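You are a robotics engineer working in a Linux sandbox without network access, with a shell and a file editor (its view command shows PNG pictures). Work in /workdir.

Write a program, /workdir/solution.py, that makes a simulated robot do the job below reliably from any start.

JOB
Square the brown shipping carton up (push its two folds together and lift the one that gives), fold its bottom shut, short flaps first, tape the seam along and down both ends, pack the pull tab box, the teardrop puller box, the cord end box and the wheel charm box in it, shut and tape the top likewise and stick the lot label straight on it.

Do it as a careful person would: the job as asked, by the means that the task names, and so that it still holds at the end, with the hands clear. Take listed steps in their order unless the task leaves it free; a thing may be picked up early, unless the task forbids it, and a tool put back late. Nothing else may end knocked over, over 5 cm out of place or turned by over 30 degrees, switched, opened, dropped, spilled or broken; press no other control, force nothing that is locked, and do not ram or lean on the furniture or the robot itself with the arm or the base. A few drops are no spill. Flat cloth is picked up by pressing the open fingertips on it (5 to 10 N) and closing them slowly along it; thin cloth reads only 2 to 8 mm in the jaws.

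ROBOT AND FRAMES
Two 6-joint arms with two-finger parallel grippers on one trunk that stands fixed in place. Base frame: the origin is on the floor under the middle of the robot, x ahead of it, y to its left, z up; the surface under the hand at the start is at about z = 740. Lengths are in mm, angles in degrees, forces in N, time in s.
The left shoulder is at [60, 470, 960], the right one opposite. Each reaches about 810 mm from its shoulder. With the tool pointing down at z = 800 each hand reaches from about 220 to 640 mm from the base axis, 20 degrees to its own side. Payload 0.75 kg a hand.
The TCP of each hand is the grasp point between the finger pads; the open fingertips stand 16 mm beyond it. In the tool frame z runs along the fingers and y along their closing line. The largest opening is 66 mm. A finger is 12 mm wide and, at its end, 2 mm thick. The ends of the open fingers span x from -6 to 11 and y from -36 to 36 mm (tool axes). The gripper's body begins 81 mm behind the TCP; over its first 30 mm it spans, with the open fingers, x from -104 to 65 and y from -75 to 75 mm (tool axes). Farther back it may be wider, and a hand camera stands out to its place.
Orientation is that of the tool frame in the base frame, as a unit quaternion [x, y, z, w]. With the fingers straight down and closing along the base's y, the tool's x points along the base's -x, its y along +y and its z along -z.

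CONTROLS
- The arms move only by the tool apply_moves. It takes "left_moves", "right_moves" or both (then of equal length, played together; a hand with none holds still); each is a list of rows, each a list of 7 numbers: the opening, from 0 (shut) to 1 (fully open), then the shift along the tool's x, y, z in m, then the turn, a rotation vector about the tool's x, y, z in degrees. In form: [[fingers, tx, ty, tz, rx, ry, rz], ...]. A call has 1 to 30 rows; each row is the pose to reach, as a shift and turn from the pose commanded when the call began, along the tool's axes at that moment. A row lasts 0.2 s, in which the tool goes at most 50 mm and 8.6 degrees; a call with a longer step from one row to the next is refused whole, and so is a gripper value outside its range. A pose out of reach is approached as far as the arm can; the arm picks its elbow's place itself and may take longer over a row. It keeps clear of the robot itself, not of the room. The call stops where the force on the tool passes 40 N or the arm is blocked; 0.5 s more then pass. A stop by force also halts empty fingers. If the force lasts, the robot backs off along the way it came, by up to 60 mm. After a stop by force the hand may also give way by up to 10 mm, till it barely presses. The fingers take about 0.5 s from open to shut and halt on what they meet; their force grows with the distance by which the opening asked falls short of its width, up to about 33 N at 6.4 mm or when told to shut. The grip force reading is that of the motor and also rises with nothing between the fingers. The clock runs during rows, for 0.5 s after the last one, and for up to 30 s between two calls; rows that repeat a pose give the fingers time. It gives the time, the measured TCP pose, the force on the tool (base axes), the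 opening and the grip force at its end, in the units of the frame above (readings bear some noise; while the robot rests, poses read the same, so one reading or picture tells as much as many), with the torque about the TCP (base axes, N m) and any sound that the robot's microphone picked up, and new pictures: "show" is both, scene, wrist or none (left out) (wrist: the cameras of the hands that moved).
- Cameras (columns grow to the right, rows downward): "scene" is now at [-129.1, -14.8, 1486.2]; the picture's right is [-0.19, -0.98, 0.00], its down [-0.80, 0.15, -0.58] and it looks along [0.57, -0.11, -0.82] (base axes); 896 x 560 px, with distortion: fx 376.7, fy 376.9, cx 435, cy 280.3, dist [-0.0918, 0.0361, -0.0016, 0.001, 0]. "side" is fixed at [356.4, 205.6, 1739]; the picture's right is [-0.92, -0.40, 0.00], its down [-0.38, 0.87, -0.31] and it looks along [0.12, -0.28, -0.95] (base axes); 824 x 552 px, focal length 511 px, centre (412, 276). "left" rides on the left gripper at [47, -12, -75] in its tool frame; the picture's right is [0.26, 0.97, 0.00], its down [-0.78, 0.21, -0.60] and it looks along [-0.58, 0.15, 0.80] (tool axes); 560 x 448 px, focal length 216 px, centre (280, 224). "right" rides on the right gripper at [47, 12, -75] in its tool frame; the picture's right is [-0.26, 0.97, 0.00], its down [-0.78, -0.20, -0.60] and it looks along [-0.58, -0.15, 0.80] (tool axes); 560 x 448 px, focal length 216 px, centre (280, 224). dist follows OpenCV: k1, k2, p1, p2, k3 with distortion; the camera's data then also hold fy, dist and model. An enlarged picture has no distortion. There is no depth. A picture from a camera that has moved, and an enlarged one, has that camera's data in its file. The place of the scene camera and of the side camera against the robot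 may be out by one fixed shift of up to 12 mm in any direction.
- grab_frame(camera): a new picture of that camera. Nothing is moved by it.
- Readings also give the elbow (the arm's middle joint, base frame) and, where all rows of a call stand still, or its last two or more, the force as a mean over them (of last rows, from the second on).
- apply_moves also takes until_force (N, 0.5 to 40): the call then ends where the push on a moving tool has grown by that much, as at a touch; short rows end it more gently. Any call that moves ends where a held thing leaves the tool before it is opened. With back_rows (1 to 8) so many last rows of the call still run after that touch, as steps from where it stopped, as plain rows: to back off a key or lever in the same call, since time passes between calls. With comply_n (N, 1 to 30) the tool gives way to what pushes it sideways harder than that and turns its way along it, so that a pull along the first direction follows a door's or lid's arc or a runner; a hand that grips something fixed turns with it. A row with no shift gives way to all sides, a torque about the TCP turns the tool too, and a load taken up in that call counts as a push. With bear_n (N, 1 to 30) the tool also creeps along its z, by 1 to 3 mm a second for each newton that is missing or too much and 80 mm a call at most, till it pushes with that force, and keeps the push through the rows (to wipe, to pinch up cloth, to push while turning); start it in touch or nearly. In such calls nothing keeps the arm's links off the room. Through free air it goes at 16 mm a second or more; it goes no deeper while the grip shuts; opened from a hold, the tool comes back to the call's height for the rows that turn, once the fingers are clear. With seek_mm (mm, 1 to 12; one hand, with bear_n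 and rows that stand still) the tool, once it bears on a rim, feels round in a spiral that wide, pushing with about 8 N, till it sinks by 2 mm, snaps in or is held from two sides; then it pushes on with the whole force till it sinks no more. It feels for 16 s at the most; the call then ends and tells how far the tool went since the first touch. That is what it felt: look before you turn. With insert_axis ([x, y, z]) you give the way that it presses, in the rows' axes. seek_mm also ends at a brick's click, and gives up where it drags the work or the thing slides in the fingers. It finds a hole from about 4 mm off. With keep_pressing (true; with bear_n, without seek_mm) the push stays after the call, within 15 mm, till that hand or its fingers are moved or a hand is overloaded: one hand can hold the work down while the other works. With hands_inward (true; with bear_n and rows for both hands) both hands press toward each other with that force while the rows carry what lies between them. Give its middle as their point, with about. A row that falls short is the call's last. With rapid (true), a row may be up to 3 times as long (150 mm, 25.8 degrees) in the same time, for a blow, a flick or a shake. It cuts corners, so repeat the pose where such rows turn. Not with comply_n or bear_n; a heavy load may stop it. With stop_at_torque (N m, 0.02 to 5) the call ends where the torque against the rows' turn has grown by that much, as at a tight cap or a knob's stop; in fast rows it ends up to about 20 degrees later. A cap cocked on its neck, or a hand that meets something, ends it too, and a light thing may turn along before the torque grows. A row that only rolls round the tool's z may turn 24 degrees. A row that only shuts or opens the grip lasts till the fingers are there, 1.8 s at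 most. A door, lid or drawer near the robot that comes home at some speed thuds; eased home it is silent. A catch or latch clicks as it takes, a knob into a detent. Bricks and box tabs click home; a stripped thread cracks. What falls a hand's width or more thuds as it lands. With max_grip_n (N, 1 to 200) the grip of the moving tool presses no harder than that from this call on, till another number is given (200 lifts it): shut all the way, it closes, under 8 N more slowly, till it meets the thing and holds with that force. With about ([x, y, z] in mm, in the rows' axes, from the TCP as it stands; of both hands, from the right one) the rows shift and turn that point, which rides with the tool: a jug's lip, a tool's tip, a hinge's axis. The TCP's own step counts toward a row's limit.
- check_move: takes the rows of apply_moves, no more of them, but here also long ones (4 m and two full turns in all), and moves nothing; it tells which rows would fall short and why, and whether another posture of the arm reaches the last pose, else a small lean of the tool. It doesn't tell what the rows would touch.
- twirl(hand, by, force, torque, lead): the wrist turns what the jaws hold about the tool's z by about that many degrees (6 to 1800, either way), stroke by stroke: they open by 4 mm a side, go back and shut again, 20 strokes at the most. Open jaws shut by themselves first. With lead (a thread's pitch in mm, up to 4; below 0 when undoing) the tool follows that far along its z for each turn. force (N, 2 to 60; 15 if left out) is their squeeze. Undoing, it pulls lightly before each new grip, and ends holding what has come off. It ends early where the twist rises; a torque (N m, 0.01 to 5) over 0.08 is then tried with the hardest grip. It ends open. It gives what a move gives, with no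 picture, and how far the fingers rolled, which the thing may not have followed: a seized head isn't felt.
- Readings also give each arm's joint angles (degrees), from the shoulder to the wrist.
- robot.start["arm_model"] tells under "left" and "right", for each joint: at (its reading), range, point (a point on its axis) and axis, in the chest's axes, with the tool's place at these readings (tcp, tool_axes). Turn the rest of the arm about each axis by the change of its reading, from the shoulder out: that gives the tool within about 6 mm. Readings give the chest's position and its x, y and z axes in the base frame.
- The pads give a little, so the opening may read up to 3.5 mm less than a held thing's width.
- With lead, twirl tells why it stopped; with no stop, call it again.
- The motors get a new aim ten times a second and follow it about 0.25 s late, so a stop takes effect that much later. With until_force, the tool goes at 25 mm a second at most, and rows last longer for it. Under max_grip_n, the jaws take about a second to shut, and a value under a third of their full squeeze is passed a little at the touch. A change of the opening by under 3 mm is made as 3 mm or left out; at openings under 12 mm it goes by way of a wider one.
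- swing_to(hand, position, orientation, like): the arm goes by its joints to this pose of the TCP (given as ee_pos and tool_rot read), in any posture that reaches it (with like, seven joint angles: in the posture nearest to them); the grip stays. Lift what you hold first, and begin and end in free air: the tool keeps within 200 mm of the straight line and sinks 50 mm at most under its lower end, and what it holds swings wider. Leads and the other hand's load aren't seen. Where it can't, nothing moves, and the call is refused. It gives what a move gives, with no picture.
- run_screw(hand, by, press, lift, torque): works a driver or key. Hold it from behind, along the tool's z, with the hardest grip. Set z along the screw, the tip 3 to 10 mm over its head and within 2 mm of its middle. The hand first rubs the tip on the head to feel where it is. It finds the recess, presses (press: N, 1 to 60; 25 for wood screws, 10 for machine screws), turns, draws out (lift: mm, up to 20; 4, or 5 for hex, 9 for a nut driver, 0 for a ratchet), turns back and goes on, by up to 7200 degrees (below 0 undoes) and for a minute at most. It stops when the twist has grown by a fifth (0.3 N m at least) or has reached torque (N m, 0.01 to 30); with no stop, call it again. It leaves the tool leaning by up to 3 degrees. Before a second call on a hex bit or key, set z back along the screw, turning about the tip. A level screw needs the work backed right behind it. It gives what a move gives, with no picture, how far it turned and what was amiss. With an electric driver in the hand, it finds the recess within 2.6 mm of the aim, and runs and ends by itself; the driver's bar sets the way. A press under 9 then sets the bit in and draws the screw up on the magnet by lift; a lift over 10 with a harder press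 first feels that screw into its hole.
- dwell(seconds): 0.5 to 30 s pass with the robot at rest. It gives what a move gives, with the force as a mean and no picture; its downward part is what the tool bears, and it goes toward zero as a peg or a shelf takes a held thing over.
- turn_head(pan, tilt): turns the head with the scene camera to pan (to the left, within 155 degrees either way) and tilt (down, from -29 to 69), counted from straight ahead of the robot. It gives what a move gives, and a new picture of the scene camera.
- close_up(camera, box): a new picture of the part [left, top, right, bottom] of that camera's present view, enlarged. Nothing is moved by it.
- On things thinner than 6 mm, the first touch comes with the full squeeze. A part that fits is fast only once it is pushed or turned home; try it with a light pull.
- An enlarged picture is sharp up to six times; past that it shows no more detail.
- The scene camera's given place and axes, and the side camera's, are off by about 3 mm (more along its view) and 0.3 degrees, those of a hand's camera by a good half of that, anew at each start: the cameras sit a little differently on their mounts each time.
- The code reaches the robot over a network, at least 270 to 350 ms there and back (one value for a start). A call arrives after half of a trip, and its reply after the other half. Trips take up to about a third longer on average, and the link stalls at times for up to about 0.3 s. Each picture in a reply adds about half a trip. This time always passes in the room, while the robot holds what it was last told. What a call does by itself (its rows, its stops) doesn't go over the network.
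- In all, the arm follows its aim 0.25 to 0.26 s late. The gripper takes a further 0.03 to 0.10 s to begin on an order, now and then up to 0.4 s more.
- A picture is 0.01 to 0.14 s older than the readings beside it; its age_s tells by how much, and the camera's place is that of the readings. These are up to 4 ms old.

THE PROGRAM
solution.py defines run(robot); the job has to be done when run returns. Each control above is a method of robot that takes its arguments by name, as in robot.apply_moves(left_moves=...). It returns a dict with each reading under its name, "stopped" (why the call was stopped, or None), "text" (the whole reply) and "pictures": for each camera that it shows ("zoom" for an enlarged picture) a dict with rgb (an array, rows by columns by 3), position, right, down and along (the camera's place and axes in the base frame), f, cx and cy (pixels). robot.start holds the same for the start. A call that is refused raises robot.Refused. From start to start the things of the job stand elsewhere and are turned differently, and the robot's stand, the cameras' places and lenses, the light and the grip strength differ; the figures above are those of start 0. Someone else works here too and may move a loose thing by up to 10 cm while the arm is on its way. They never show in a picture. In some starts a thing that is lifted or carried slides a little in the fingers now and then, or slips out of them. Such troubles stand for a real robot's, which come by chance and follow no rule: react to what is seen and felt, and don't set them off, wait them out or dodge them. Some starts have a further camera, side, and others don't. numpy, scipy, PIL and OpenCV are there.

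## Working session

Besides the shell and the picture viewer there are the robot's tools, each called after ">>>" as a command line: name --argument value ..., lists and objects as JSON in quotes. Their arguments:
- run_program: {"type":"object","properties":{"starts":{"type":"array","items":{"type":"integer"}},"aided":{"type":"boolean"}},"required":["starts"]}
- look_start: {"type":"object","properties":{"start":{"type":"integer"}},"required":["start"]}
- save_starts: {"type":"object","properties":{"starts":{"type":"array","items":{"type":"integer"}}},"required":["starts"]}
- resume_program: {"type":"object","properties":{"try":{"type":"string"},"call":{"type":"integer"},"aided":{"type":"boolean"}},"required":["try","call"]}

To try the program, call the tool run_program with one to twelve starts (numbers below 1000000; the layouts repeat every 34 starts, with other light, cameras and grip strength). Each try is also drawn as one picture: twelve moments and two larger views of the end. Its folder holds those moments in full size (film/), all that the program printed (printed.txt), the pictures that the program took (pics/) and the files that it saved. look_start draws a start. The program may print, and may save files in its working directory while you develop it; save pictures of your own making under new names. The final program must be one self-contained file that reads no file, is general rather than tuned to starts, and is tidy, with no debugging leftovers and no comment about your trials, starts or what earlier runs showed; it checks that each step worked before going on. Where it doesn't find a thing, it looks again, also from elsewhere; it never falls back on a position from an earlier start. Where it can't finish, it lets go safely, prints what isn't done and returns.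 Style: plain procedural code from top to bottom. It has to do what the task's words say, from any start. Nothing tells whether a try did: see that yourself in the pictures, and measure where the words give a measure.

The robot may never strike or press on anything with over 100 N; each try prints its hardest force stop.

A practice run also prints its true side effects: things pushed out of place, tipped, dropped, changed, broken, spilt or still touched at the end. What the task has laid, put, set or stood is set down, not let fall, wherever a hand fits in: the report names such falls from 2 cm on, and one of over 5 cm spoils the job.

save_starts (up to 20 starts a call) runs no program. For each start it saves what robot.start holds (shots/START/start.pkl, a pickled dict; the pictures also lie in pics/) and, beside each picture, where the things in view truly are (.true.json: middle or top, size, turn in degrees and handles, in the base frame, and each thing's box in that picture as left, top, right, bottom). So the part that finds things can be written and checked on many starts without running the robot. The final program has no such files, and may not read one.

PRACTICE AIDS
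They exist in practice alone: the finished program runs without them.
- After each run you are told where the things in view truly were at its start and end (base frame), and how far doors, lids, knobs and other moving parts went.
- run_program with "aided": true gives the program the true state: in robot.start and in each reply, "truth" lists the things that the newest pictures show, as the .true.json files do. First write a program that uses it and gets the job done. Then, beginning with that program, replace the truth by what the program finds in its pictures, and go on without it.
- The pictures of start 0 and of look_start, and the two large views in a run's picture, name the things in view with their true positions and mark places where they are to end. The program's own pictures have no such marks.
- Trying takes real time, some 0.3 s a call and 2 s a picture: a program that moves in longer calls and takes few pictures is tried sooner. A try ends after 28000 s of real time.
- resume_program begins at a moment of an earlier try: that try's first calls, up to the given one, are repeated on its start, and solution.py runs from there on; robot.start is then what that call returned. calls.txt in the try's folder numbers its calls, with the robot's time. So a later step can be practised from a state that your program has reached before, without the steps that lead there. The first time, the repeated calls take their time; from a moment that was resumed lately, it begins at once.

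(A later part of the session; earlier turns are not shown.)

View /workdir/v/a.png

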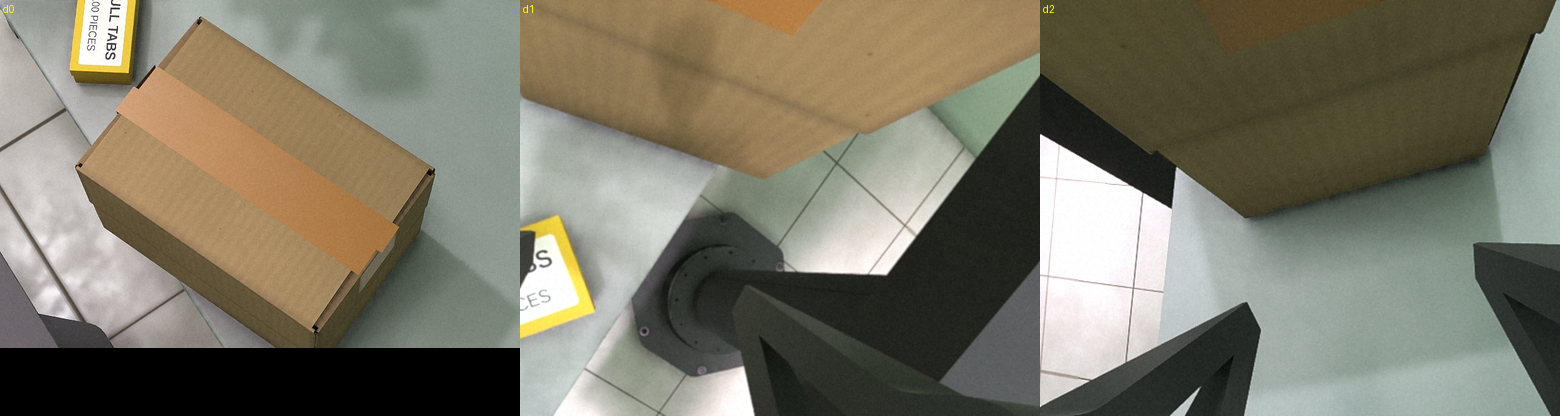

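```bash
cd /workdir; cat dev/core.py
```

```text
import numpy as np
import cv2
from scipy.optimize import least_squares
from scipy.spatial.transform import Rotation

HANDS = ('left', 'right')
JOINTS = [0, 1, 3, 4, 5, 6]
TABLE = 740.0

# Joint servos: stiffness (N m / rad), droop under the arm's weight (deg / N m), friction band (deg).
STIFFNESS = np.array([65, 265, 230, 10, 37, 10.0])
DROOP = np.array([0, .11, .11, .35, .15, 0])
FRICTION = np.array([.13, .25, .48, .2, .25, .24])
FRICTION_PER_LOAD = np.array([0, .055, 0, .1, .1, 0])

bot = None
arm = {}
latest = {}


class GiveUp(Exception):
    """A step could not be finished."""


# ---------------------------------------------------------------- geometry

def vec(*a):
    return np.array(a if len(a) > 1 else a[0], float)


def unit(v):
    return vec(v) / np.linalg.norm(v)


def rot(v):
    return Rotation.from_rotvec(np.radians(vec(v))).as_matrix()


def rotvec(R):
    return np.degrees(Rotation.from_matrix(R).as_rotvec())


def rx(a):
    return rot([a, 0, 0])


def ry(a):
    return rot([0, a, 0])


def rz(a):
    return rot([0, 0, a])


def axes(z, y):
    """Tool orientation with the fingers along z and the closing line nearest to y."""
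    z = unit(z)
    y = unit(vec(y) - z * (vec(y) @ z))
    return np.column_stack([np.cross(y, z), y, z])


def sind(a):
    return np.sin(np.radians(a))


def cosd(a):
    return np.cos(np.radians(a))


DOWN = axes([0, 0, -1], [0, 1, 0])
UP = vec(0, 0, 1)


# ---------------------------------------------------------------- arms

def forward(h, q):
    """Tool place, tool axes, and the joints' points and axes at these true joint angles."""
    a = arm[h]
    R, t, points, lines = np.eye(3), a['chest'].copy(), [], []
    for c, u, K, angle in zip(a['points'], a['axes'], a['cross'], np.radians(q - a['zero'])):
        points.append(R @ c + t)
        lines.append(R @ u)
        Q = np.eye(3) + np.sin(angle) * K + (1 - np.cos(angle)) * K @ K
        t = t + R @ (c - Q @ c)
        R = R @ Q
    return R @ a['tcp'] + t, R @ a['tool'], vec(points), vec(lines)


def joint_step(state, p, R):
    """Joint change (deg) that takes the arm from this state toward a pose, and how far off it is."""
    p0, R0, points, lines = state
    miss = np.r_[p - p0, np.radians(rotvec(R @ R0.T)) * 200]
    J = np.vstack([np.cross(lines, p0 - points).T, lines.T * 200])
    return np.degrees(J.T @ np.linalg.solve(J @ J.T + 30 * np.eye(6), miss)), np.linalg.norm(miss)


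def inverse(h, p, R, q):
    for _ in range(25):
        step, miss = joint_step(forward(h, q), p, R)
        if miss < .1:
            break
        q = np.clip(q + step * min(1, 15 / np.abs(step).max()), *arm[h]['range'])
    return q, miss


def posture(h, p, R):
    """Joint angles for a tool pose, with the wrist bent the usual way."""
    wrist = p - 200 * R[:, 2] - arm[h]['points'][1]
    waist = np.degrees(np.arctan2(wrist[1], wrist[0])) * arm[h]['axes'][0][2]
    found = [inverse(h, p, R, vec(waist, 15, 90, forearm, 60, roll)) for forearm in (0, -100, 100) for roll in (0, -120, 120)]
    return min(found, key=lambda f: max(f[1], .5) + 5 * (f[0][4] < 0))[0]


def weight_torque(p, R, points, lines):
    torque = np.cross(lines, p - 120 * R[:, 2] - points)[:, 2] * .012
    torque[:3] += np.cross(lines, (points[2] + points[4]) / 2 - points)[:3, 2] * .01
    torque[1] += np.cross(lines[1], points[2] - points[1])[2] * .008
    return torque


def command_for(h, p, R, push):
    """The pose to command so that the soft arm gets to (p, R) and pushes there with that force."""
    a = arm[h]
    q, _ = inverse(h, p, R, a['q'])
    a['side'] = np.clip(a['side'] + (q - a['q']) / .08, -1, 1)
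    a['trim'] *= np.exp(-np.abs(q - a['q']).max() / 40)
    a['q'] = q
    p0, R0, points, lines = forward(h, q)
    weight = weight_torque(p0, R0, points, lines)
    torque = np.cross(lines, p0 + R0 @ a['contact'] - points) @ push / 1000
    torque += np.cross(lines, p0 + R0 @ a['load_at'] - points)[:, 2] * a['load'] / 1000
    lead = DROOP * weight + a['side'] * (FRICTION + FRICTION_PER_LOAD * np.abs(weight))
    p1, R1, _, _ = forward(h, q - a['offset'] + lead + a['trim'] + np.degrees(torque / STIFFNESS))
    return p + p1 - p0, R1 @ R0.T @ R


def take_readings(reply):
    """Notes a reply; the hands' poses are corrected by the joints' offsets."""
    latest.clear()
    latest.update(reply)
    for h in HANDS:
        a = arm[h]
        a['read'] = vec(reply[h + '_ee_pos']), Rotation.from_quat(reply[h + '_tool_rot']).as_matrix()
        q = vec(reply[h + '_joint angles'])[JOINTS]
        (p0, R0, _, _), (p1, R1, _, _) = forward(h, q), forward(h, q + a['offset'])
        a.update(at=a['read'][0] + p1 - p0, facing=R1 @ R0.T @ a['read'][1], angles=q + a['offset'],
                 force=vec(reply[h + '_wrist_force']), width=reply[h + '_gripper_width'])
    return reply


def sensed(h):
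    """The force on the hand's contact point, reckoned mainly from the joints that have little friction."""
    a = arm[h]
    p, R, points, lines = forward(h, a['angles'] - a['offset'])
    torque = np.cross(lines, p - points) @ a['force'] / 1000 + lines @ vec(latest[h + '_torque'])
    torque += np.cross(lines, p + R @ a['load_at'] - points)[:, 2] * a['load'] / 1000
    friction = np.radians(FRICTION + FRICTION_PER_LOAD * np.abs(weight_torque(p, R, points, lines))) * STIFFNESS
    levers = np.cross(lines, p + R @ a['contact'] - points) / 1000
    return np.linalg.lstsq(levers / friction[:, None], torque / friction + .6 * a['side'], rcond=None)[0]


def adopt(h):
    """Plan on from where the hand is read to be."""
    a = arm[h]
    a.update(p=a['at'].copy(), R=a['facing'].copy(), q=a['angles'].copy(), push=np.zeros(3),
             side=np.zeros(6), trim=np.zeros(6))


def swing(h, p, R, like=None):
    """Free move by the joints; it also makes the commanded pose known."""
    a = arm[h]
    q = a['angles'] if like is None else vec(like)
    p0, R0, _, _ = forward(h, q)
    for f in np.linspace(.125, 1, 8):
        q, _ = inverse(h, p0 + (vec(p) - p0) * f, rot(rotvec(R @ R0.T) * f) @ R0, q)
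    p1, R1, _, _ = forward(h, q - a['offset'])
    take_readings(bot.swing_to(hand=h, position=p1.tolist(), orientation=Rotation.from_matrix(R1).as_quat().tolist(),
                               like=np.insert(q - a['offset'], 2, 0).tolist()))
    adopt(h)
    a.update(sent=(p1, R1), p=vec(p), R=R)
    if latest['stopped']:
        a['sent'] = a['read']


def start_arms(robot):
    global bot
    bot = robot
    for h in HANDS:
        m = robot.start['arm_model'][h]
        pick = lambda key: vec([m[key][j] for j in JOINTS])
        lines = vec([unit(u) for u in pick('axis')])
        arm[h] = dict(chest=vec(robot.start['chest position']), points=pick('point'), axes=lines, zero=pick('at'),
                      cross=[np.cross(np.eye(3), u) for u in lines], range=pick('range').T, tcp=vec(m['tcp']),
                      tool=vec(m['tool_axes']).T, contact=vec(2.5, 0, 16), load=0.0, load_at=np.zeros(3),
                      offset=np.zeros(6), g=min(1.0, robot.start[h + '_gripper_width'] / 66))
    take_readings(robot.start)


def to(p=None, R=None, g=None, push=None):
    """A way point: place of the hand's contact point, orientation, opening and push. None keeps each as it is."""
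    return p, R, g, push


def via(h, p, R, g=None):
    """Way points for a straight line on which the hand turns as its joints like best."""
    a = arm[h]
    start, turn = aim(h), posture(h, vec(p) - R @ a['contact'], R) - a['q']
    parts = int(max(np.abs(turn).max() / 15, np.linalg.norm(p - start) / 45)) + 1
    return [to(start + (p - start) * f, forward(h, a['q'] + turn * f)[1], g) for f in np.arange(1, parts) / parts] + [to(p, R, g)]


def aim(h):
    """Where the hand's contact point is meant to be."""
    return arm[h]['p'] + arm[h]['R'] @ arm[h]['contact']


def point(h):
    """Where the hand's contact point is read to be."""
    return arm[h]['at'] + arm[h]['facing'] @ arm[h]['contact']


def send(rows, **options):
    """Plays rows of commanded poses, {hand: [(p, R, g)]}. False if the robot stopped on the way."""
    fine = {h: [] for h in rows}
    before = {h: arm[h]['sent'] for h in rows}
    for i in range(len(next(iter(rows.values())))):
        parts = int(max(max(np.linalg.norm(rows[h][i][0] - before[h][0]) / 48,
                            np.linalg.norm(rotvec(before[h][1].T @ rows[h][i][1])) / 8.4) for h in rows)) + 1
        for h in rows:
            (p0, R0), (p, R, g) = before[h], rows[h][i]
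            fine[h] += [(p0 + (p - p0) * k / parts, R0 @ rot(rotvec(R0.T @ R) * k / parts), g) for k in range(1, parts + 1)]
            before[h] = p, R
    count = len(next(iter(fine.values())))
    for i in range(0, count, 30):
        moves = {}
        for h in fine:
            p0, R0 = arm[h]['sent']
            moves[h + '_moves'] = [list(map(float, np.r_[g, R0.T @ (p - p0) / 1000, rotvec(R0.T @ R)]))
                                   for p, R, g in fine[h][i:i + 30]]
            arm[h]['sent'] = fine[h][min(i + 30, count) - 1][:2]
        take_readings(bot.apply_moves(**moves, **options))
        if latest['stopped'] or 'out of reach' in latest['text']:
            print('stopped:', latest['stopped'] or 'out of reach')
            for h in HANDS:
                adopt(h)
                arm[h]['sent'] = arm[h]['read']
            return False
    return True


def move(left=None, right=None, step=35, turn=7, **options):
    """Takes the hands through their way points, leg by leg together; step and turn are per row."""
    ways = {h: w if isinstance(w, list) else [w] for h, w in zip(HANDS, (left, right)) if w is not None}
    rows = {h: [] for h in ways}
    for i in range(max(map(len, ways.values()))):
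        legs, count = {}, 1
        for h in ways:
            a = arm[h]
            p, R, g, push = ways[h][i] if i < len(ways[h]) else to()
            shift = np.zeros(3) if p is None else vec(p) - aim(h)
            spin = np.zeros(3) if R is None else rotvec(a['R'].T @ R)
            more = np.zeros(3) if push is None else vec(push) - a['push']
            a['g'] = a['g'] if g is None else g
            legs[h] = aim(h), shift, a['R'], spin, a['push'], more
            count = max(count, np.linalg.norm(shift) / step, np.linalg.norm(spin) / turn, np.linalg.norm(more) / 4)
        count = int(np.ceil(count - 1e-6))
        for h, (p, shift, R, spin, push, more) in legs.items():
            a = arm[h]
            for f in np.arange(1, count + 1) / count:
                a['R'] = R @ rot(spin * f)
                a['p'] = p + shift * f - a['R'] @ a['contact']
                a['push'] = push + more * f
                rows[h].append(command_for(h, a['p'], a['R'], a['push']) + (a['g'],))
    return send(rows, **options)


def go(h, ways, **options):
    return move(**{h: ways}, **options)


def settle(*hands, within=1.0, tries=3):
    """Trims the commands of free hands until the readings agree with the plan."""
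    for _ in range(tries):
        off = [h for h in hands if np.linalg.norm(point(h) - aim(h)) > within]
        if not off:
            break
        for h in off:
            a = arm[h]
            p, R, points, lines = forward(h, a['angles'])
            miss, _ = joint_step((a['at'], a['facing'], points, lines), a['p'], a['R'])
            way = np.where(np.abs(miss) > .05, np.sign(miss), a['side'])
            a['trim'] += np.clip(miss * np.where(way * a['side'] > .5, 1, .4), -3, 3)
            a['side'] = way
        move(**{h: [to(), to()] for h in off})


def give(h, direction):
    """Millimetres that the hand's contact point yields per newton along a direction."""
    p, R, points, lines = forward(h, arm[h]['q'])
    lever = np.cross(lines, p + R @ arm[h]['contact'] - points) @ direction
    return np.sum(lever ** 2 / STIFFNESS) / 1000


def feel(ways, reach=40, hold=3, firm=4.5):
    """Steps the hands on, {hand: direction}, until each meets something; it then rests there with a light push."""
    todo, gone, free = list(ways), dict.fromkeys(ways, 0), {}
    while todo and min(gone[h] for h in todo) < reach:
        steps = {h: np.clip(6 * give(h, ways[h]), 3, 8) for h in todo}
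        if not move(**{h: to(aim(h) + steps[h] * ways[h]) for h in todo}, step=8):
            return False
        for h in list(todo):
            gone[h] += steps[h]
            force = -arm[h]['force'] @ ways[h]
            free[h] = min(free.get(h, 7), force) if h in free else np.clip(force, 2, 7)
            lag = (aim(h) - point(h)) @ ways[h]
            print('   lag', h, round(lag, 1), point(h), arm[h]['force'])
            if force > max(free[h], 2) + firm and lag > 0:
                todo.remove(h)
                arm[h]['p'] = arm[h]['p'] - lag * ways[h]
                arm[h]['q'] = inverse(h, arm[h]['p'], arm[h]['R'], arm[h]['q'])[0]
                arm[h]['push'] = hold * ways[h]
    move(**{h: to() for h in ways})
    return not todo
def press(pushes, tries=4, within=2.0):
    """Lets the hands, {hand: force}, go on along their forces until they are held up, and keeps those forces."""
    move(**{h: [to(push=f), to()] for h, f in pushes.items()})
    for _ in range(tries):
        ahead = {h: (point(h) - aim(h)) @ unit(f) for h, f in pushes.items()}
        if max(map(abs, ahead.values())) < within:
            return True
        if not move(**{h: [to(aim(h) + ahead[h] * unit(f)), to()] for h, f in pushes.items()}, step=8):
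            return False
    return False
```

```bash
cd /workdir; cat dev/steps.py; cat dev/dbg.py
```

```text
# ---------------------------------------------------------------- folding

HALF_LENGTH, HALF_WIDTH = 114, 78
TIP = vec(2.5, 0, 16)
PAD = vec(2.5, 0, 6)
SHUT_JAWS = [to(g=0), to(), to(), to()]
carton = {}


def stand_at(centre, yaw):
    """Notes where the carton stands: s runs along its seam to the left, c across it away from the robot."""
    carton.update(centre=vec(centre[0], centre[1], 0), yaw=yaw, s=rz(yaw) @ vec(0, 1, 0), c=rz(yaw) @ vec(1, 0, 0))
    return carton['s'], carton['c']


def on(s, c, z):
    return carton['centre'] + s * carton['s'] + c * carton['c'] + z * UP


def leaning(toward, by, closing):
    """Tool orientation for fingers that point down and, by that angle, toward a level direction."""
    return axes(toward * sind(by) - UP * cosd(by), closing)


def short_flap_arc(end, hinge, angle, off=0):
    """The place for a fingertip that pushes a short flap (end: 1 left, -1 right) which stands at that angle."""
    r = 62 - angle / 6
    return on(end * (111 - r * sind(angle) + (7 + off) * cosd(angle)), 0, hinge + r * cosd(angle) + (7 + off) * sind(angle))


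def fold_short_flaps(hinge, goal):
    """Creases the right flap until it stays down, and leaves the left hand holding the left one down."""
    s, c = carton['s'], carton['c']
    arm['right']['contact'], arm['left']['contact'] = PAD, TIP

    def pinch(angle, back=0):
        Q, R = rot(-carton['c'] * angle), leaning(carton['c'], 25, carton['s'])
        return on(-111, -10, hinge) + Q @ (67 * UP - back * R[:, 2]), Q @ R

    go('right', via('right', *pinch(0, 55), .55) + [to(*pinch(0, 25)), to(*pinch(0))] + SHUT_JAWS)
    go('right', [to(*pinch(a)) for a in (8, 16, 24, 32, 40, 32, 24)], turn=4)
    was = carton['centre'], carton['yaw']
    way = []
    for f in (.25, .5, .75, 1):
        s, c = stand_at(was[0] + (goal[0] - was[0]) * f, was[1] + (goal[1] - was[1]) * f)
        way.append(to(*pinch(22)))
    go('right', way + [to(), to(g=.35), to(), to(*pinch(22, 45))], step=15, turn=4)
    check('creased')

    arm['right']['contact'] = TIP
    left, right = leaning(-s, 28, c), leaning(s, 50, -c)
    move(via('left', on(175, 0, hinge + 70), left, 1), [to(on(-150, 0, hinge + 120), right, 1)])
    move([to(on(135, 0, hinge - 5)), to(on(118, 0, hinge - 5))], [to(short_flap_arc(-1, hinge, 10, 25)), to(short_flap_arc(-1, hinge, 18, 4))], step=20)
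    pushes = [(a, 3 * cosd(a) * s) for a in (30, 45, 60, 75, 90)]
    move([to(push=-f) for a, f in pushes], [to(short_flap_arc(-1, hinge, a), push=f - 4 * sind(a) * UP) for a, f in pushes] + [to()], step=8)
    check('pushed')
    upright = leaning(c, 10, s)
    move([to(push=[0, 0, 0]), to(aim('left') + 15 * s, g=0), to(short_flap_arc(1, hinge, 0, 10) + 20 * c)],
         [to(short_flap_arc(-1, hinge, 70, 10), push=[0, 0, 0]), to(on(-95, 0, hinge + 85)), to(on(-92, 0, hinge + 85), upright)])
    go('right', [to(on(-92, 0, hinge + 40)), to(on(-92, 0, hinge - 23)), to(on(-109, 0, hinge - 23), g=14 / 66), to(), to()], step=12)
    check('straddled')
    pushes = [(a, 4 * cosd(a) * s) for a in (0, 15, 30, 45, 60, 75, 92)]
    move([to(short_flap_arc(1, hinge, a) + 20 * c, push=-f - 3 * sind(a) * UP) for a, f in pushes] + [to()],
         [to(push=f) for a, f in pushes], step=8)
    check('left pushed')
    go('right', [to(on(-92, 0, hinge - 23), g=1, push=[0, 0, 0]), to(), to(on(-92, 0, hinge + 95))], step=20)
    check('shorts')


def fold_long_flaps(hinge):
    """Creases both long flaps and leaves the left hand holding them shut."""
    s, c = carton['s'], carton['c']
    arm['right']['contact'] = PAD

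    def pinch(side, angle, back=0):
        Q, R = rot(-side * s * angle), leaning(s, 58, side * c)
        return on(-94, side * 75.5, hinge) + Q @ (63 * UP - back * R[:, 2]), Q @ R

    go('right', via('right', on(-150, -76, hinge + 125), pinch(-1, 0)[1], .5) + [to(*pinch(-1, 0, 45)), to(*pinch(-1, 0, 20)), to(*pinch(-1, 0))] + SHUT_JAWS)
    go('right', [to(*pinch(-1, a)) for a in range(8, 49, 8)], turn=4)
    check('near 48')
    go('left', [to(on(100, 20, hinge + 28), push=[0, 0, 0]), to(on(165, 0, hinge + 85), leaning(-s, 28, c), 1)])
    go('right', [to(*pinch(-1, a)) for a in (56, 64, 72, 78, 78, 65, 52, 44)] + [to(g=.3), to(), to(*pinch(-1, 42, 55))], turn=4.5)
    check('near')
    go('right', [to(aim('right') - 15 * s + 40 * UP)])
    go('right', via('right', on(-145, 60, hinge + 110), pinch(1, 0)[1], .5) + [to(*pinch(1, 0, 45)), to(*pinch(1, 0, 20)), to(*pinch(1, 0))] + SHUT_JAWS)
    go('right', [to(*pinch(1, a)) for a in range(8, 73, 8)], turn=4)
    check('far')
    go('left', [to(on(85, -20, hinge + 85)), to(on(75, -20, hinge + 65)), to(on(75, -12, hinge + 45)), to(on(75, 0, hinge + 30), push=-4 * UP)], step=12)
    go('right', [to(*pinch(1, 60), .35), to(), to(aim('right') - 45 * s + 8 * UP), to(aim('right') - 100 * s + 50 * UP)], step=15)
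    check('out')
    go('left', [to(on(75, 0, hinge + 18), g=.7, push=-8 * UP), to(on(75, 0, hinge + 6), g=.5, push=-15 * UP), to()], step=5)
    check('shut')


# ---------------------------------------------------------------- taping

GRIP_ON_GUN = vec(-40, -18.3, 5)
ROLLER_IN_HAND = vec(-179, -32.2, 5)


def gun_leaning(by):
    """Tool orientation in which the gun's handle leads along the seam, raised by that angle."""
    s = carton['s']
    return axes(carton['c'], UP * cosd(by) - s * sind(by))


def take_gun(place, yaw):
    a = arm['right']
    a['contact'] = vec(2.5, 0, 0)
    grip = place + rz(yaw) @ GRIP_ON_GUN
    go('right', via('right', grip + 130 * UP, rz(yaw) @ DOWN, 1) + [to(grip + 60 * UP), to(grip + 28 * UP)])
    settle('right')
    go('right', [to(grip)] + SHUT_JAWS, step=10)
    a.update(load=2.6, load_at=vec(-70, 25, 0))
    go('right', [to(grip + 30 * UP), to(grip + 100 * UP)], step=15)
    go('right', to([420, -470, 1000]))


def put_gun_back(place, yaw):
    a = arm['right']
    a['contact'] = vec(2.5, 0, 0)
    grip = place + rz(yaw) @ GRIP_ON_GUN
    go('right', via('right', vec(420, -470, 1020), rz(yaw) @ DOWN) + [to(grip + 110 * UP), to(grip + 40 * UP)])
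    go('right', [to(grip), to()], step=8)
    a['load'] = 0.0
    go('right', [to(), to(g=.8), to(), to(), to(grip + 60 * UP), to(grip + 180 * UP)])


def tape_seam(top, skip=0):
    """Rolls one strip up the right end, along the seam and down the left end, and cuts it."""
    s, c = carton['s'], carton['c']
    a = arm['right']
    if not skip:
        go('right', via('right', on(-172, 0, top + 190), gun_leaning(68)))
        a['contact'] = ROLLER_IN_HAND
        go('right', [to(on(-152, 0, top - 25), gun_leaning(90)), to(on(-142, 0, top - 45))], step=20)
        rep('right', 'free')
        settle('right')
        check('gun')

    go('right', [to(on(-126, 0, top - 45)), to(push=5 * s), to(), to(on(-126, 0, top - 6))], step=5)
    check('wall')
    go('right', [to(on(-126, 0, top + 16)), to(on(-108, 0, top + 20), push=[0, 0, 0]), to(on(-90, 0, top + 18))], step=5)
    check('over')
    go('right', [to(on(-88, 0, top + 12)), to(push=-6 * UP), to()], step=5)
    check('edge')
    if (aim('right') - point('right')) @ s > 20:
        raise GiveUp('edge')
    go('right', to(on(0, 0, top + 12), gun_leaning(90)), step=10)
    away = unit(.62 * s + .78 * c)
    go('left', [to(push=[0, 0, 0]), to(on(85, 15, top + 30)), to(on(66, 58, top + 30), leaning(-away, 50, np.cross(away, UP)), .45),
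                to(on(62, 55, top + 4)), to(push=-14 * UP)], step=15)
    check('half')
    go('right', [to(on(60, 0, top + 12), gun_leaning(60), push=-5 * UP), to(on(105, 0, top + 12), gun_leaning(42), push=-4 * UP)], step=8, turn=4)
    check('end')
    go('right', [to(on(122, 0, top + 12), gun_leaning(40)), to(on(134, 0, top + 4), push=-2 * UP), to(on(132, 0, top - 6), push=[0, 0, 0]), to()], step=5)
    check('off')
    go('right', [to(on(126, 0, top - 6)), to(push=-4 * s), to()], step=5)
    check('edge2')
    go('right', [to(on(126, 0, top - 48)), to()], step=5)
    check('wall2')
    for lean in (50, 60, 70):
        go('right', [to(R=gun_leaning(lean)), to()], turn=3)
        check('cut')
        if 'snap' in latest['text']:
            break
    go('right', [to(push=[0, 0, 0]), to(on(150, 0, top - 35), gun_leaning(65)), to(on(150, -10, top + 50), gun_leaning(75))], step=15)
    go('left', [to(push=[0, 0, 0]), to(aim('left') + 40 * UP + 30 * away), to(on(200, 150, top + 100))])
    check('taped')
    go('right', [to(on(0, -20, top + 60), gun_leaning(90)), to(on(-130, -20, top + 60))])


# ---- debugging aids
import builtins, json
from PIL import Image
np.set_printoptions(precision=1, suppress=True, linewidth=200)
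T = {}
MEM = {}; WARN=[0]
def print(*a):
    if bot is not None and hasattr(bot, 'apply_moves'): builtins.print(*a, file=open('out.txt', 'a'))
    else: builtins.print(*a)
def rep(h, tag='', J=0):
    a = arm[h]
    print(f"{tag} t={latest['time']:.0f} {h[0]} aim {aim(h)} err {point(h)-aim(h)} rot {rotvec(a['facing']@a['R'].T)} F {a['force']} w {a['width']}" + (f" J {a['angles']}" if J else ''))
def dproj(c, P):
    d = np.atleast_2d(vec(P)) - c['position']; x = d@c['right']/(d@c['along']); y = d@c['down']/(d@c['along'])
    if c.get('dist') is not None:
        k1, k2, p1, p2, k3 = c['dist']; r2 = x*x+y*y; k = 1+r2*(k1+r2*(k2+r2*k3))
        x, y = x*k+2*p1*x*y+p2*(r2+2*x*x), y*k+p1*(r2+2*y*y)+2*p2*x*y
    return np.column_stack([c['cx']+c['f']*x, c['cy']+c.get('fy', c['f'])*y])
def dsave(p, name):
    Image.fromarray(p['rgb']).save(name+'.png')
    json.dump({k: (np.asarray(v).tolist()) for k, v in p.items() if k != 'rgb'}, open(name+'.json', 'w'))
def snap(cam, name, P=None, size=300):
    c = p = bot.grab_frame(camera=cam)['pictures'][cam]
    if P is not None:
        u, v = dproj(c, P)[0]; H, W = c['rgb'].shape[:2]; hw = min(W/2, c['f']*size/2/np.linalg.norm(vec(P)-c['position'])); hh = hw*H/W
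        u = np.clip(u, hw, W-hw); v = np.clip(v, hh, H-hh)
        p = bot.close_up(camera=cam, box=[int(u-hw), int(v-hh), int(u+hw), int(v+hh)])['pictures']['zoom']
    dsave(p, name); return p
def tru(*names, cams=('scene', 'side')):
    T.clear()
    for c in cams:
        for t in bot.grab_frame(camera=c).get('truth') or []: T[t['name'].replace('brown shipping carton', 'C')] = t
    for n, t in T.items():
        if any(k in n for k in names): print('   ', n, {k: v for k, v in t.items() if k in ('centre', 'top', 'yaw', 'tilt', 'now', 'foot_top_z')})
    return T
def angs(tag='', cams=('side',)):
    tru(cams=cams)
    print('  ', tag, ' '.join(f"{''.join(w[0] for w in n.split()[1:])}={t['now']:.0f}" for n, t in sorted(T.items()) if 'now' in t and abs(t['now']) > 1.5), '|', ' '.join(f"{n} {t.get('centre', t.get('top'))} y{t['yaw']} t{t.get('tilt')}" for n, t in T.items() if n in ('C', 'C inside')))
def flat_truth():
    t = tru()['C inside']; C = rz(t['yaw']+90); c = vec(t['top'][0], t['top'][1], 0)+C@vec(40, 0, 0)
    return C, (lambda x, y, z: c+C@vec(x, y, z))
OFF29={'left':[0.4,-0.5,0.3,-0.9,-0.25,-0.25],'right':[-1.4,-0.7,0.55,4.3,-0.8,1.3]}
def resume(robot):
    """after resume_program: needs state.pkl content pasted in STATE"""
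    start_arms(robot)
    for h in HANDS: arm[h]['offset']=vec(STATE[h].get('offset',OFF29[h]))
    take_readings(robot.start)
    for h in HANDS:
        adopt(h); arm[h]['sent'] = arm[h]['read']
        for k, v in STATE[h].items():
            if k in('p','R','q') and 'offset' not in STATE[h]: continue
            arm[h][k] = (vec(v[0]), vec(v[1])) if k == 'sent' else vec(v) if isinstance(v, list) else v
    for k, v in STATE.get('mem',{}).items(): MEM[k]=vec(v) if isinstance(v,list) else v
def mark(name):
    take_readings(bot.dwell(seconds=.5))
    st = {h: {k: ([x.tolist() for x in v] if k == 'sent' else np.asarray(v).tolist()) for k, v in arm[h].items() if k in ('p', 'R', 'q', 'push', 'side', 'trim', 'sent', 'g', 'contact', 'load', 'load_at', 'offset')} for h in HANDS}
    st['time']=latest['time']; st['mem']={k:np.asarray(v).tolist() for k,v in MEM.items()}
    open('marks.txt', 'a').write(name+' '+json.dumps(st)+'\n')


def others(cams=('side','scene')):
    tru(cams=cams)
    for n,t in T.items():
        if not n.startswith('C ') and not n.endswith('box') and 'label' not in n and 'leaflet' not in n: print('     ',n,{k:v for k,v in t.items() if k not in('name','box')})
def gun_true(zguess):
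    """true gun pose (origin, axes) from truth"""
    g=tru()['red tape gun']; c=vec(g['centre']); d=unit(vec(g['handles'][0])-c)
    u=unit(UP-d*(UP@d)); v=np.cross(d,u); al=np.clip(cosd(g['tilt'])/u[2],-1,1)
    z=max((al*u+s*np.sqrt(1-al*al)*v for s in(1,-1)),key=lambda z:z@zguess)
    a=np.degrees(np.arctan2(-17.5,-93.7)); x=rot(-a*z)@d
    return c,np.column_stack([x,np.cross(z,x),z])
ROLLER=vec(141.5,-50.5,0)
def gun_calib():
    a=arm['right']; c,G=gun_true(-a['facing'][:,2])
    a['contact']=a['facing'].T@(c+G@ROLLER-a['at']); Q=(G@DOWN).T@a['facing']
    print('  gun roller in hand',a['contact'],'rot',rotvec(Q),'true roller',c+G@ROLLER); return Q
def carton_true():
    """centre and axes (x along length left->right wall, y front->back wall, z bottom->top) of the erected carton"""
    tru(); X=Z=None; pts=[]
    A=lambda n,k='axis': vec(T[n][k])
    print('   T',{n[2:]:(t.get('pivot'),t.get('axis'),t.get('now')) for n,t in T.items() if n.startswith('C ') and 'pivot' in t}, T.get('C'), T.get('C inside'))
def carton_pose(show=True):
    """true centre and axes of the squared carton: X toward the left wall, Y toward the back wall, Z toward its top"""
    tru(); rows=[];
    loc={'left bottom flap':(-112,0,-42),'right bottom flap':(112,0,-42),'left top flap':(-112,0,42),'right top flap':(112,0,42),'front bottom flap':(0,-76,-46),'back bottom flap':(0,77,-46),'front top flap':(0,-76,46),'back top flap':(0,77,46)}
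    A=[];B=[]
    for n,l in loc.items():
        if 'C '+n in T: A.append(l); B.append(T['C '+n]['pivot'])
    for n,l in {'C':(0,-76,0),'C back wall':(0,77,0),'C left wall':(-112,0,0),'C right wall':(112,0,0)}.items():
        if n in T: A.append(l); B.append(T[n]['centre'])
    A=vec(A)*[-1,1,1];B=vec(B); r,e=Rotation.align_vectors(B-B.mean(0),A-A.mean(0)); F=r.as_matrix(); c=B.mean(0)-F@A.mean(0)
    if show: builtins.print('   carton',c,'X',np.round(F[:,0],2).tolist(),'Z',np.round(F[:,2],2).tolist(),f'n{len(A)} e{e/len(A)**.5:.1f}',' '.join(f"{''.join(w[0] for w in n.split()[1:])}={t['now']:.0f}" for n, t in sorted(T.items()) if 'now' in t and abs(t['now']) > 1.5),file=open('out.txt','a'))
    return c,F
_take=take_readings
def take_readings(reply):
    for l in reply.get('text','').split('\n'):
        if l and not l.startswith(('time:','left_','right_','chest','head','left joints allow','right joints allow','picture','truth')) and 'stops so far' not in l: print('   >>',l[:260])
    return _take(reply)
_command_for=command_for
def command_for(h,p,R,push):
    r=_command_for(h,p,R,push); q=arm[h]['q']; lo,hi=arm[h]['range']
    if (q[2]<30 or (q-lo).min()<3 or (hi-q).min()<3) and latest['time']!=WARN[0]: WARN[0]=latest['time']; print('   !! limit',h,p,q)
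    return r

def kframe(show=True):
    """work frame of the standing carton: s along the seam (leftward), c across (away), z true height"""
    c,F=carton_pose(show); s=F[:,0]*np.sign(F[1,0]); s=unit([s[0],s[1],0]); K=np.column_stack([s,np.cross(s,UP),UP])
    return K,(lambda *v: vec(c[0],c[1],0)+K@vec(*v))
DRY=False; EXPECT=None
def expect(c,X,Z):
    global EXPECT
    EXPECT=vec(c),np.column_stack([unit(X),np.cross(unit(Z),unit(X)),unit(Z)])
_send=send
def send(rows,**o):
    if not _send(rows,**o):
        for h in HANDS: rep(h,'abort',J=1)
        raise GiveUp('stopped')
    return True
def check(tag):
    if DRY: return
    c,F=carton_pose(False); K=np.column_stack([carton['s'],carton['c'],UP]); sx=F[:,0]*np.sign(F[:,0]@carton['s'])
    d=K.T@(c-carton['centre']); fl=' '.join(f"{''.join(w[0] for w in n.split()[1:])}={t['now']:.0f}" for n, t in sorted(T.items()) if 'now' in t and abs(t['now']) > 1.5 and n.split()[1:]!=['back','wall'])
    x=''
    if arm['right']['load']>2 and 'red tape gun' in T:
        g,G=gun_true(-arm['right']['facing'][:,2]); x=f"roller {K.T@(g+G@ROLLER-vec(c[0],c[1],0))} a {np.degrees(np.arctan2(-G[2,0],-G[:,0]@K[:,0])):.0f}"
    print(f"{tag:9s} t={latest['time']:.0f} d {d} yaw {np.degrees(np.arctan2(-sx[0],sx[1]))-carton['yaw']:.1f} tilt {np.degrees(np.arccos(np.abs(F[2]).max())):.0f} {fl} | L {K.T@(point('left')-aim('left'))} R {K.T@(point('right')-aim('right'))}",x)
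    if tag in MARKS: MEM['centre']=carton['centre']; MEM['yaw']=carton['yaw']; mark(tag)
MARKS=()
def see():
    c,F=carton_pose(False); sx=F[:,0]*np.sign(F[1,0]); return stand_at(c,np.degrees(np.arctan2(-sx[0],sx[1])))
# ---- end of aids
```

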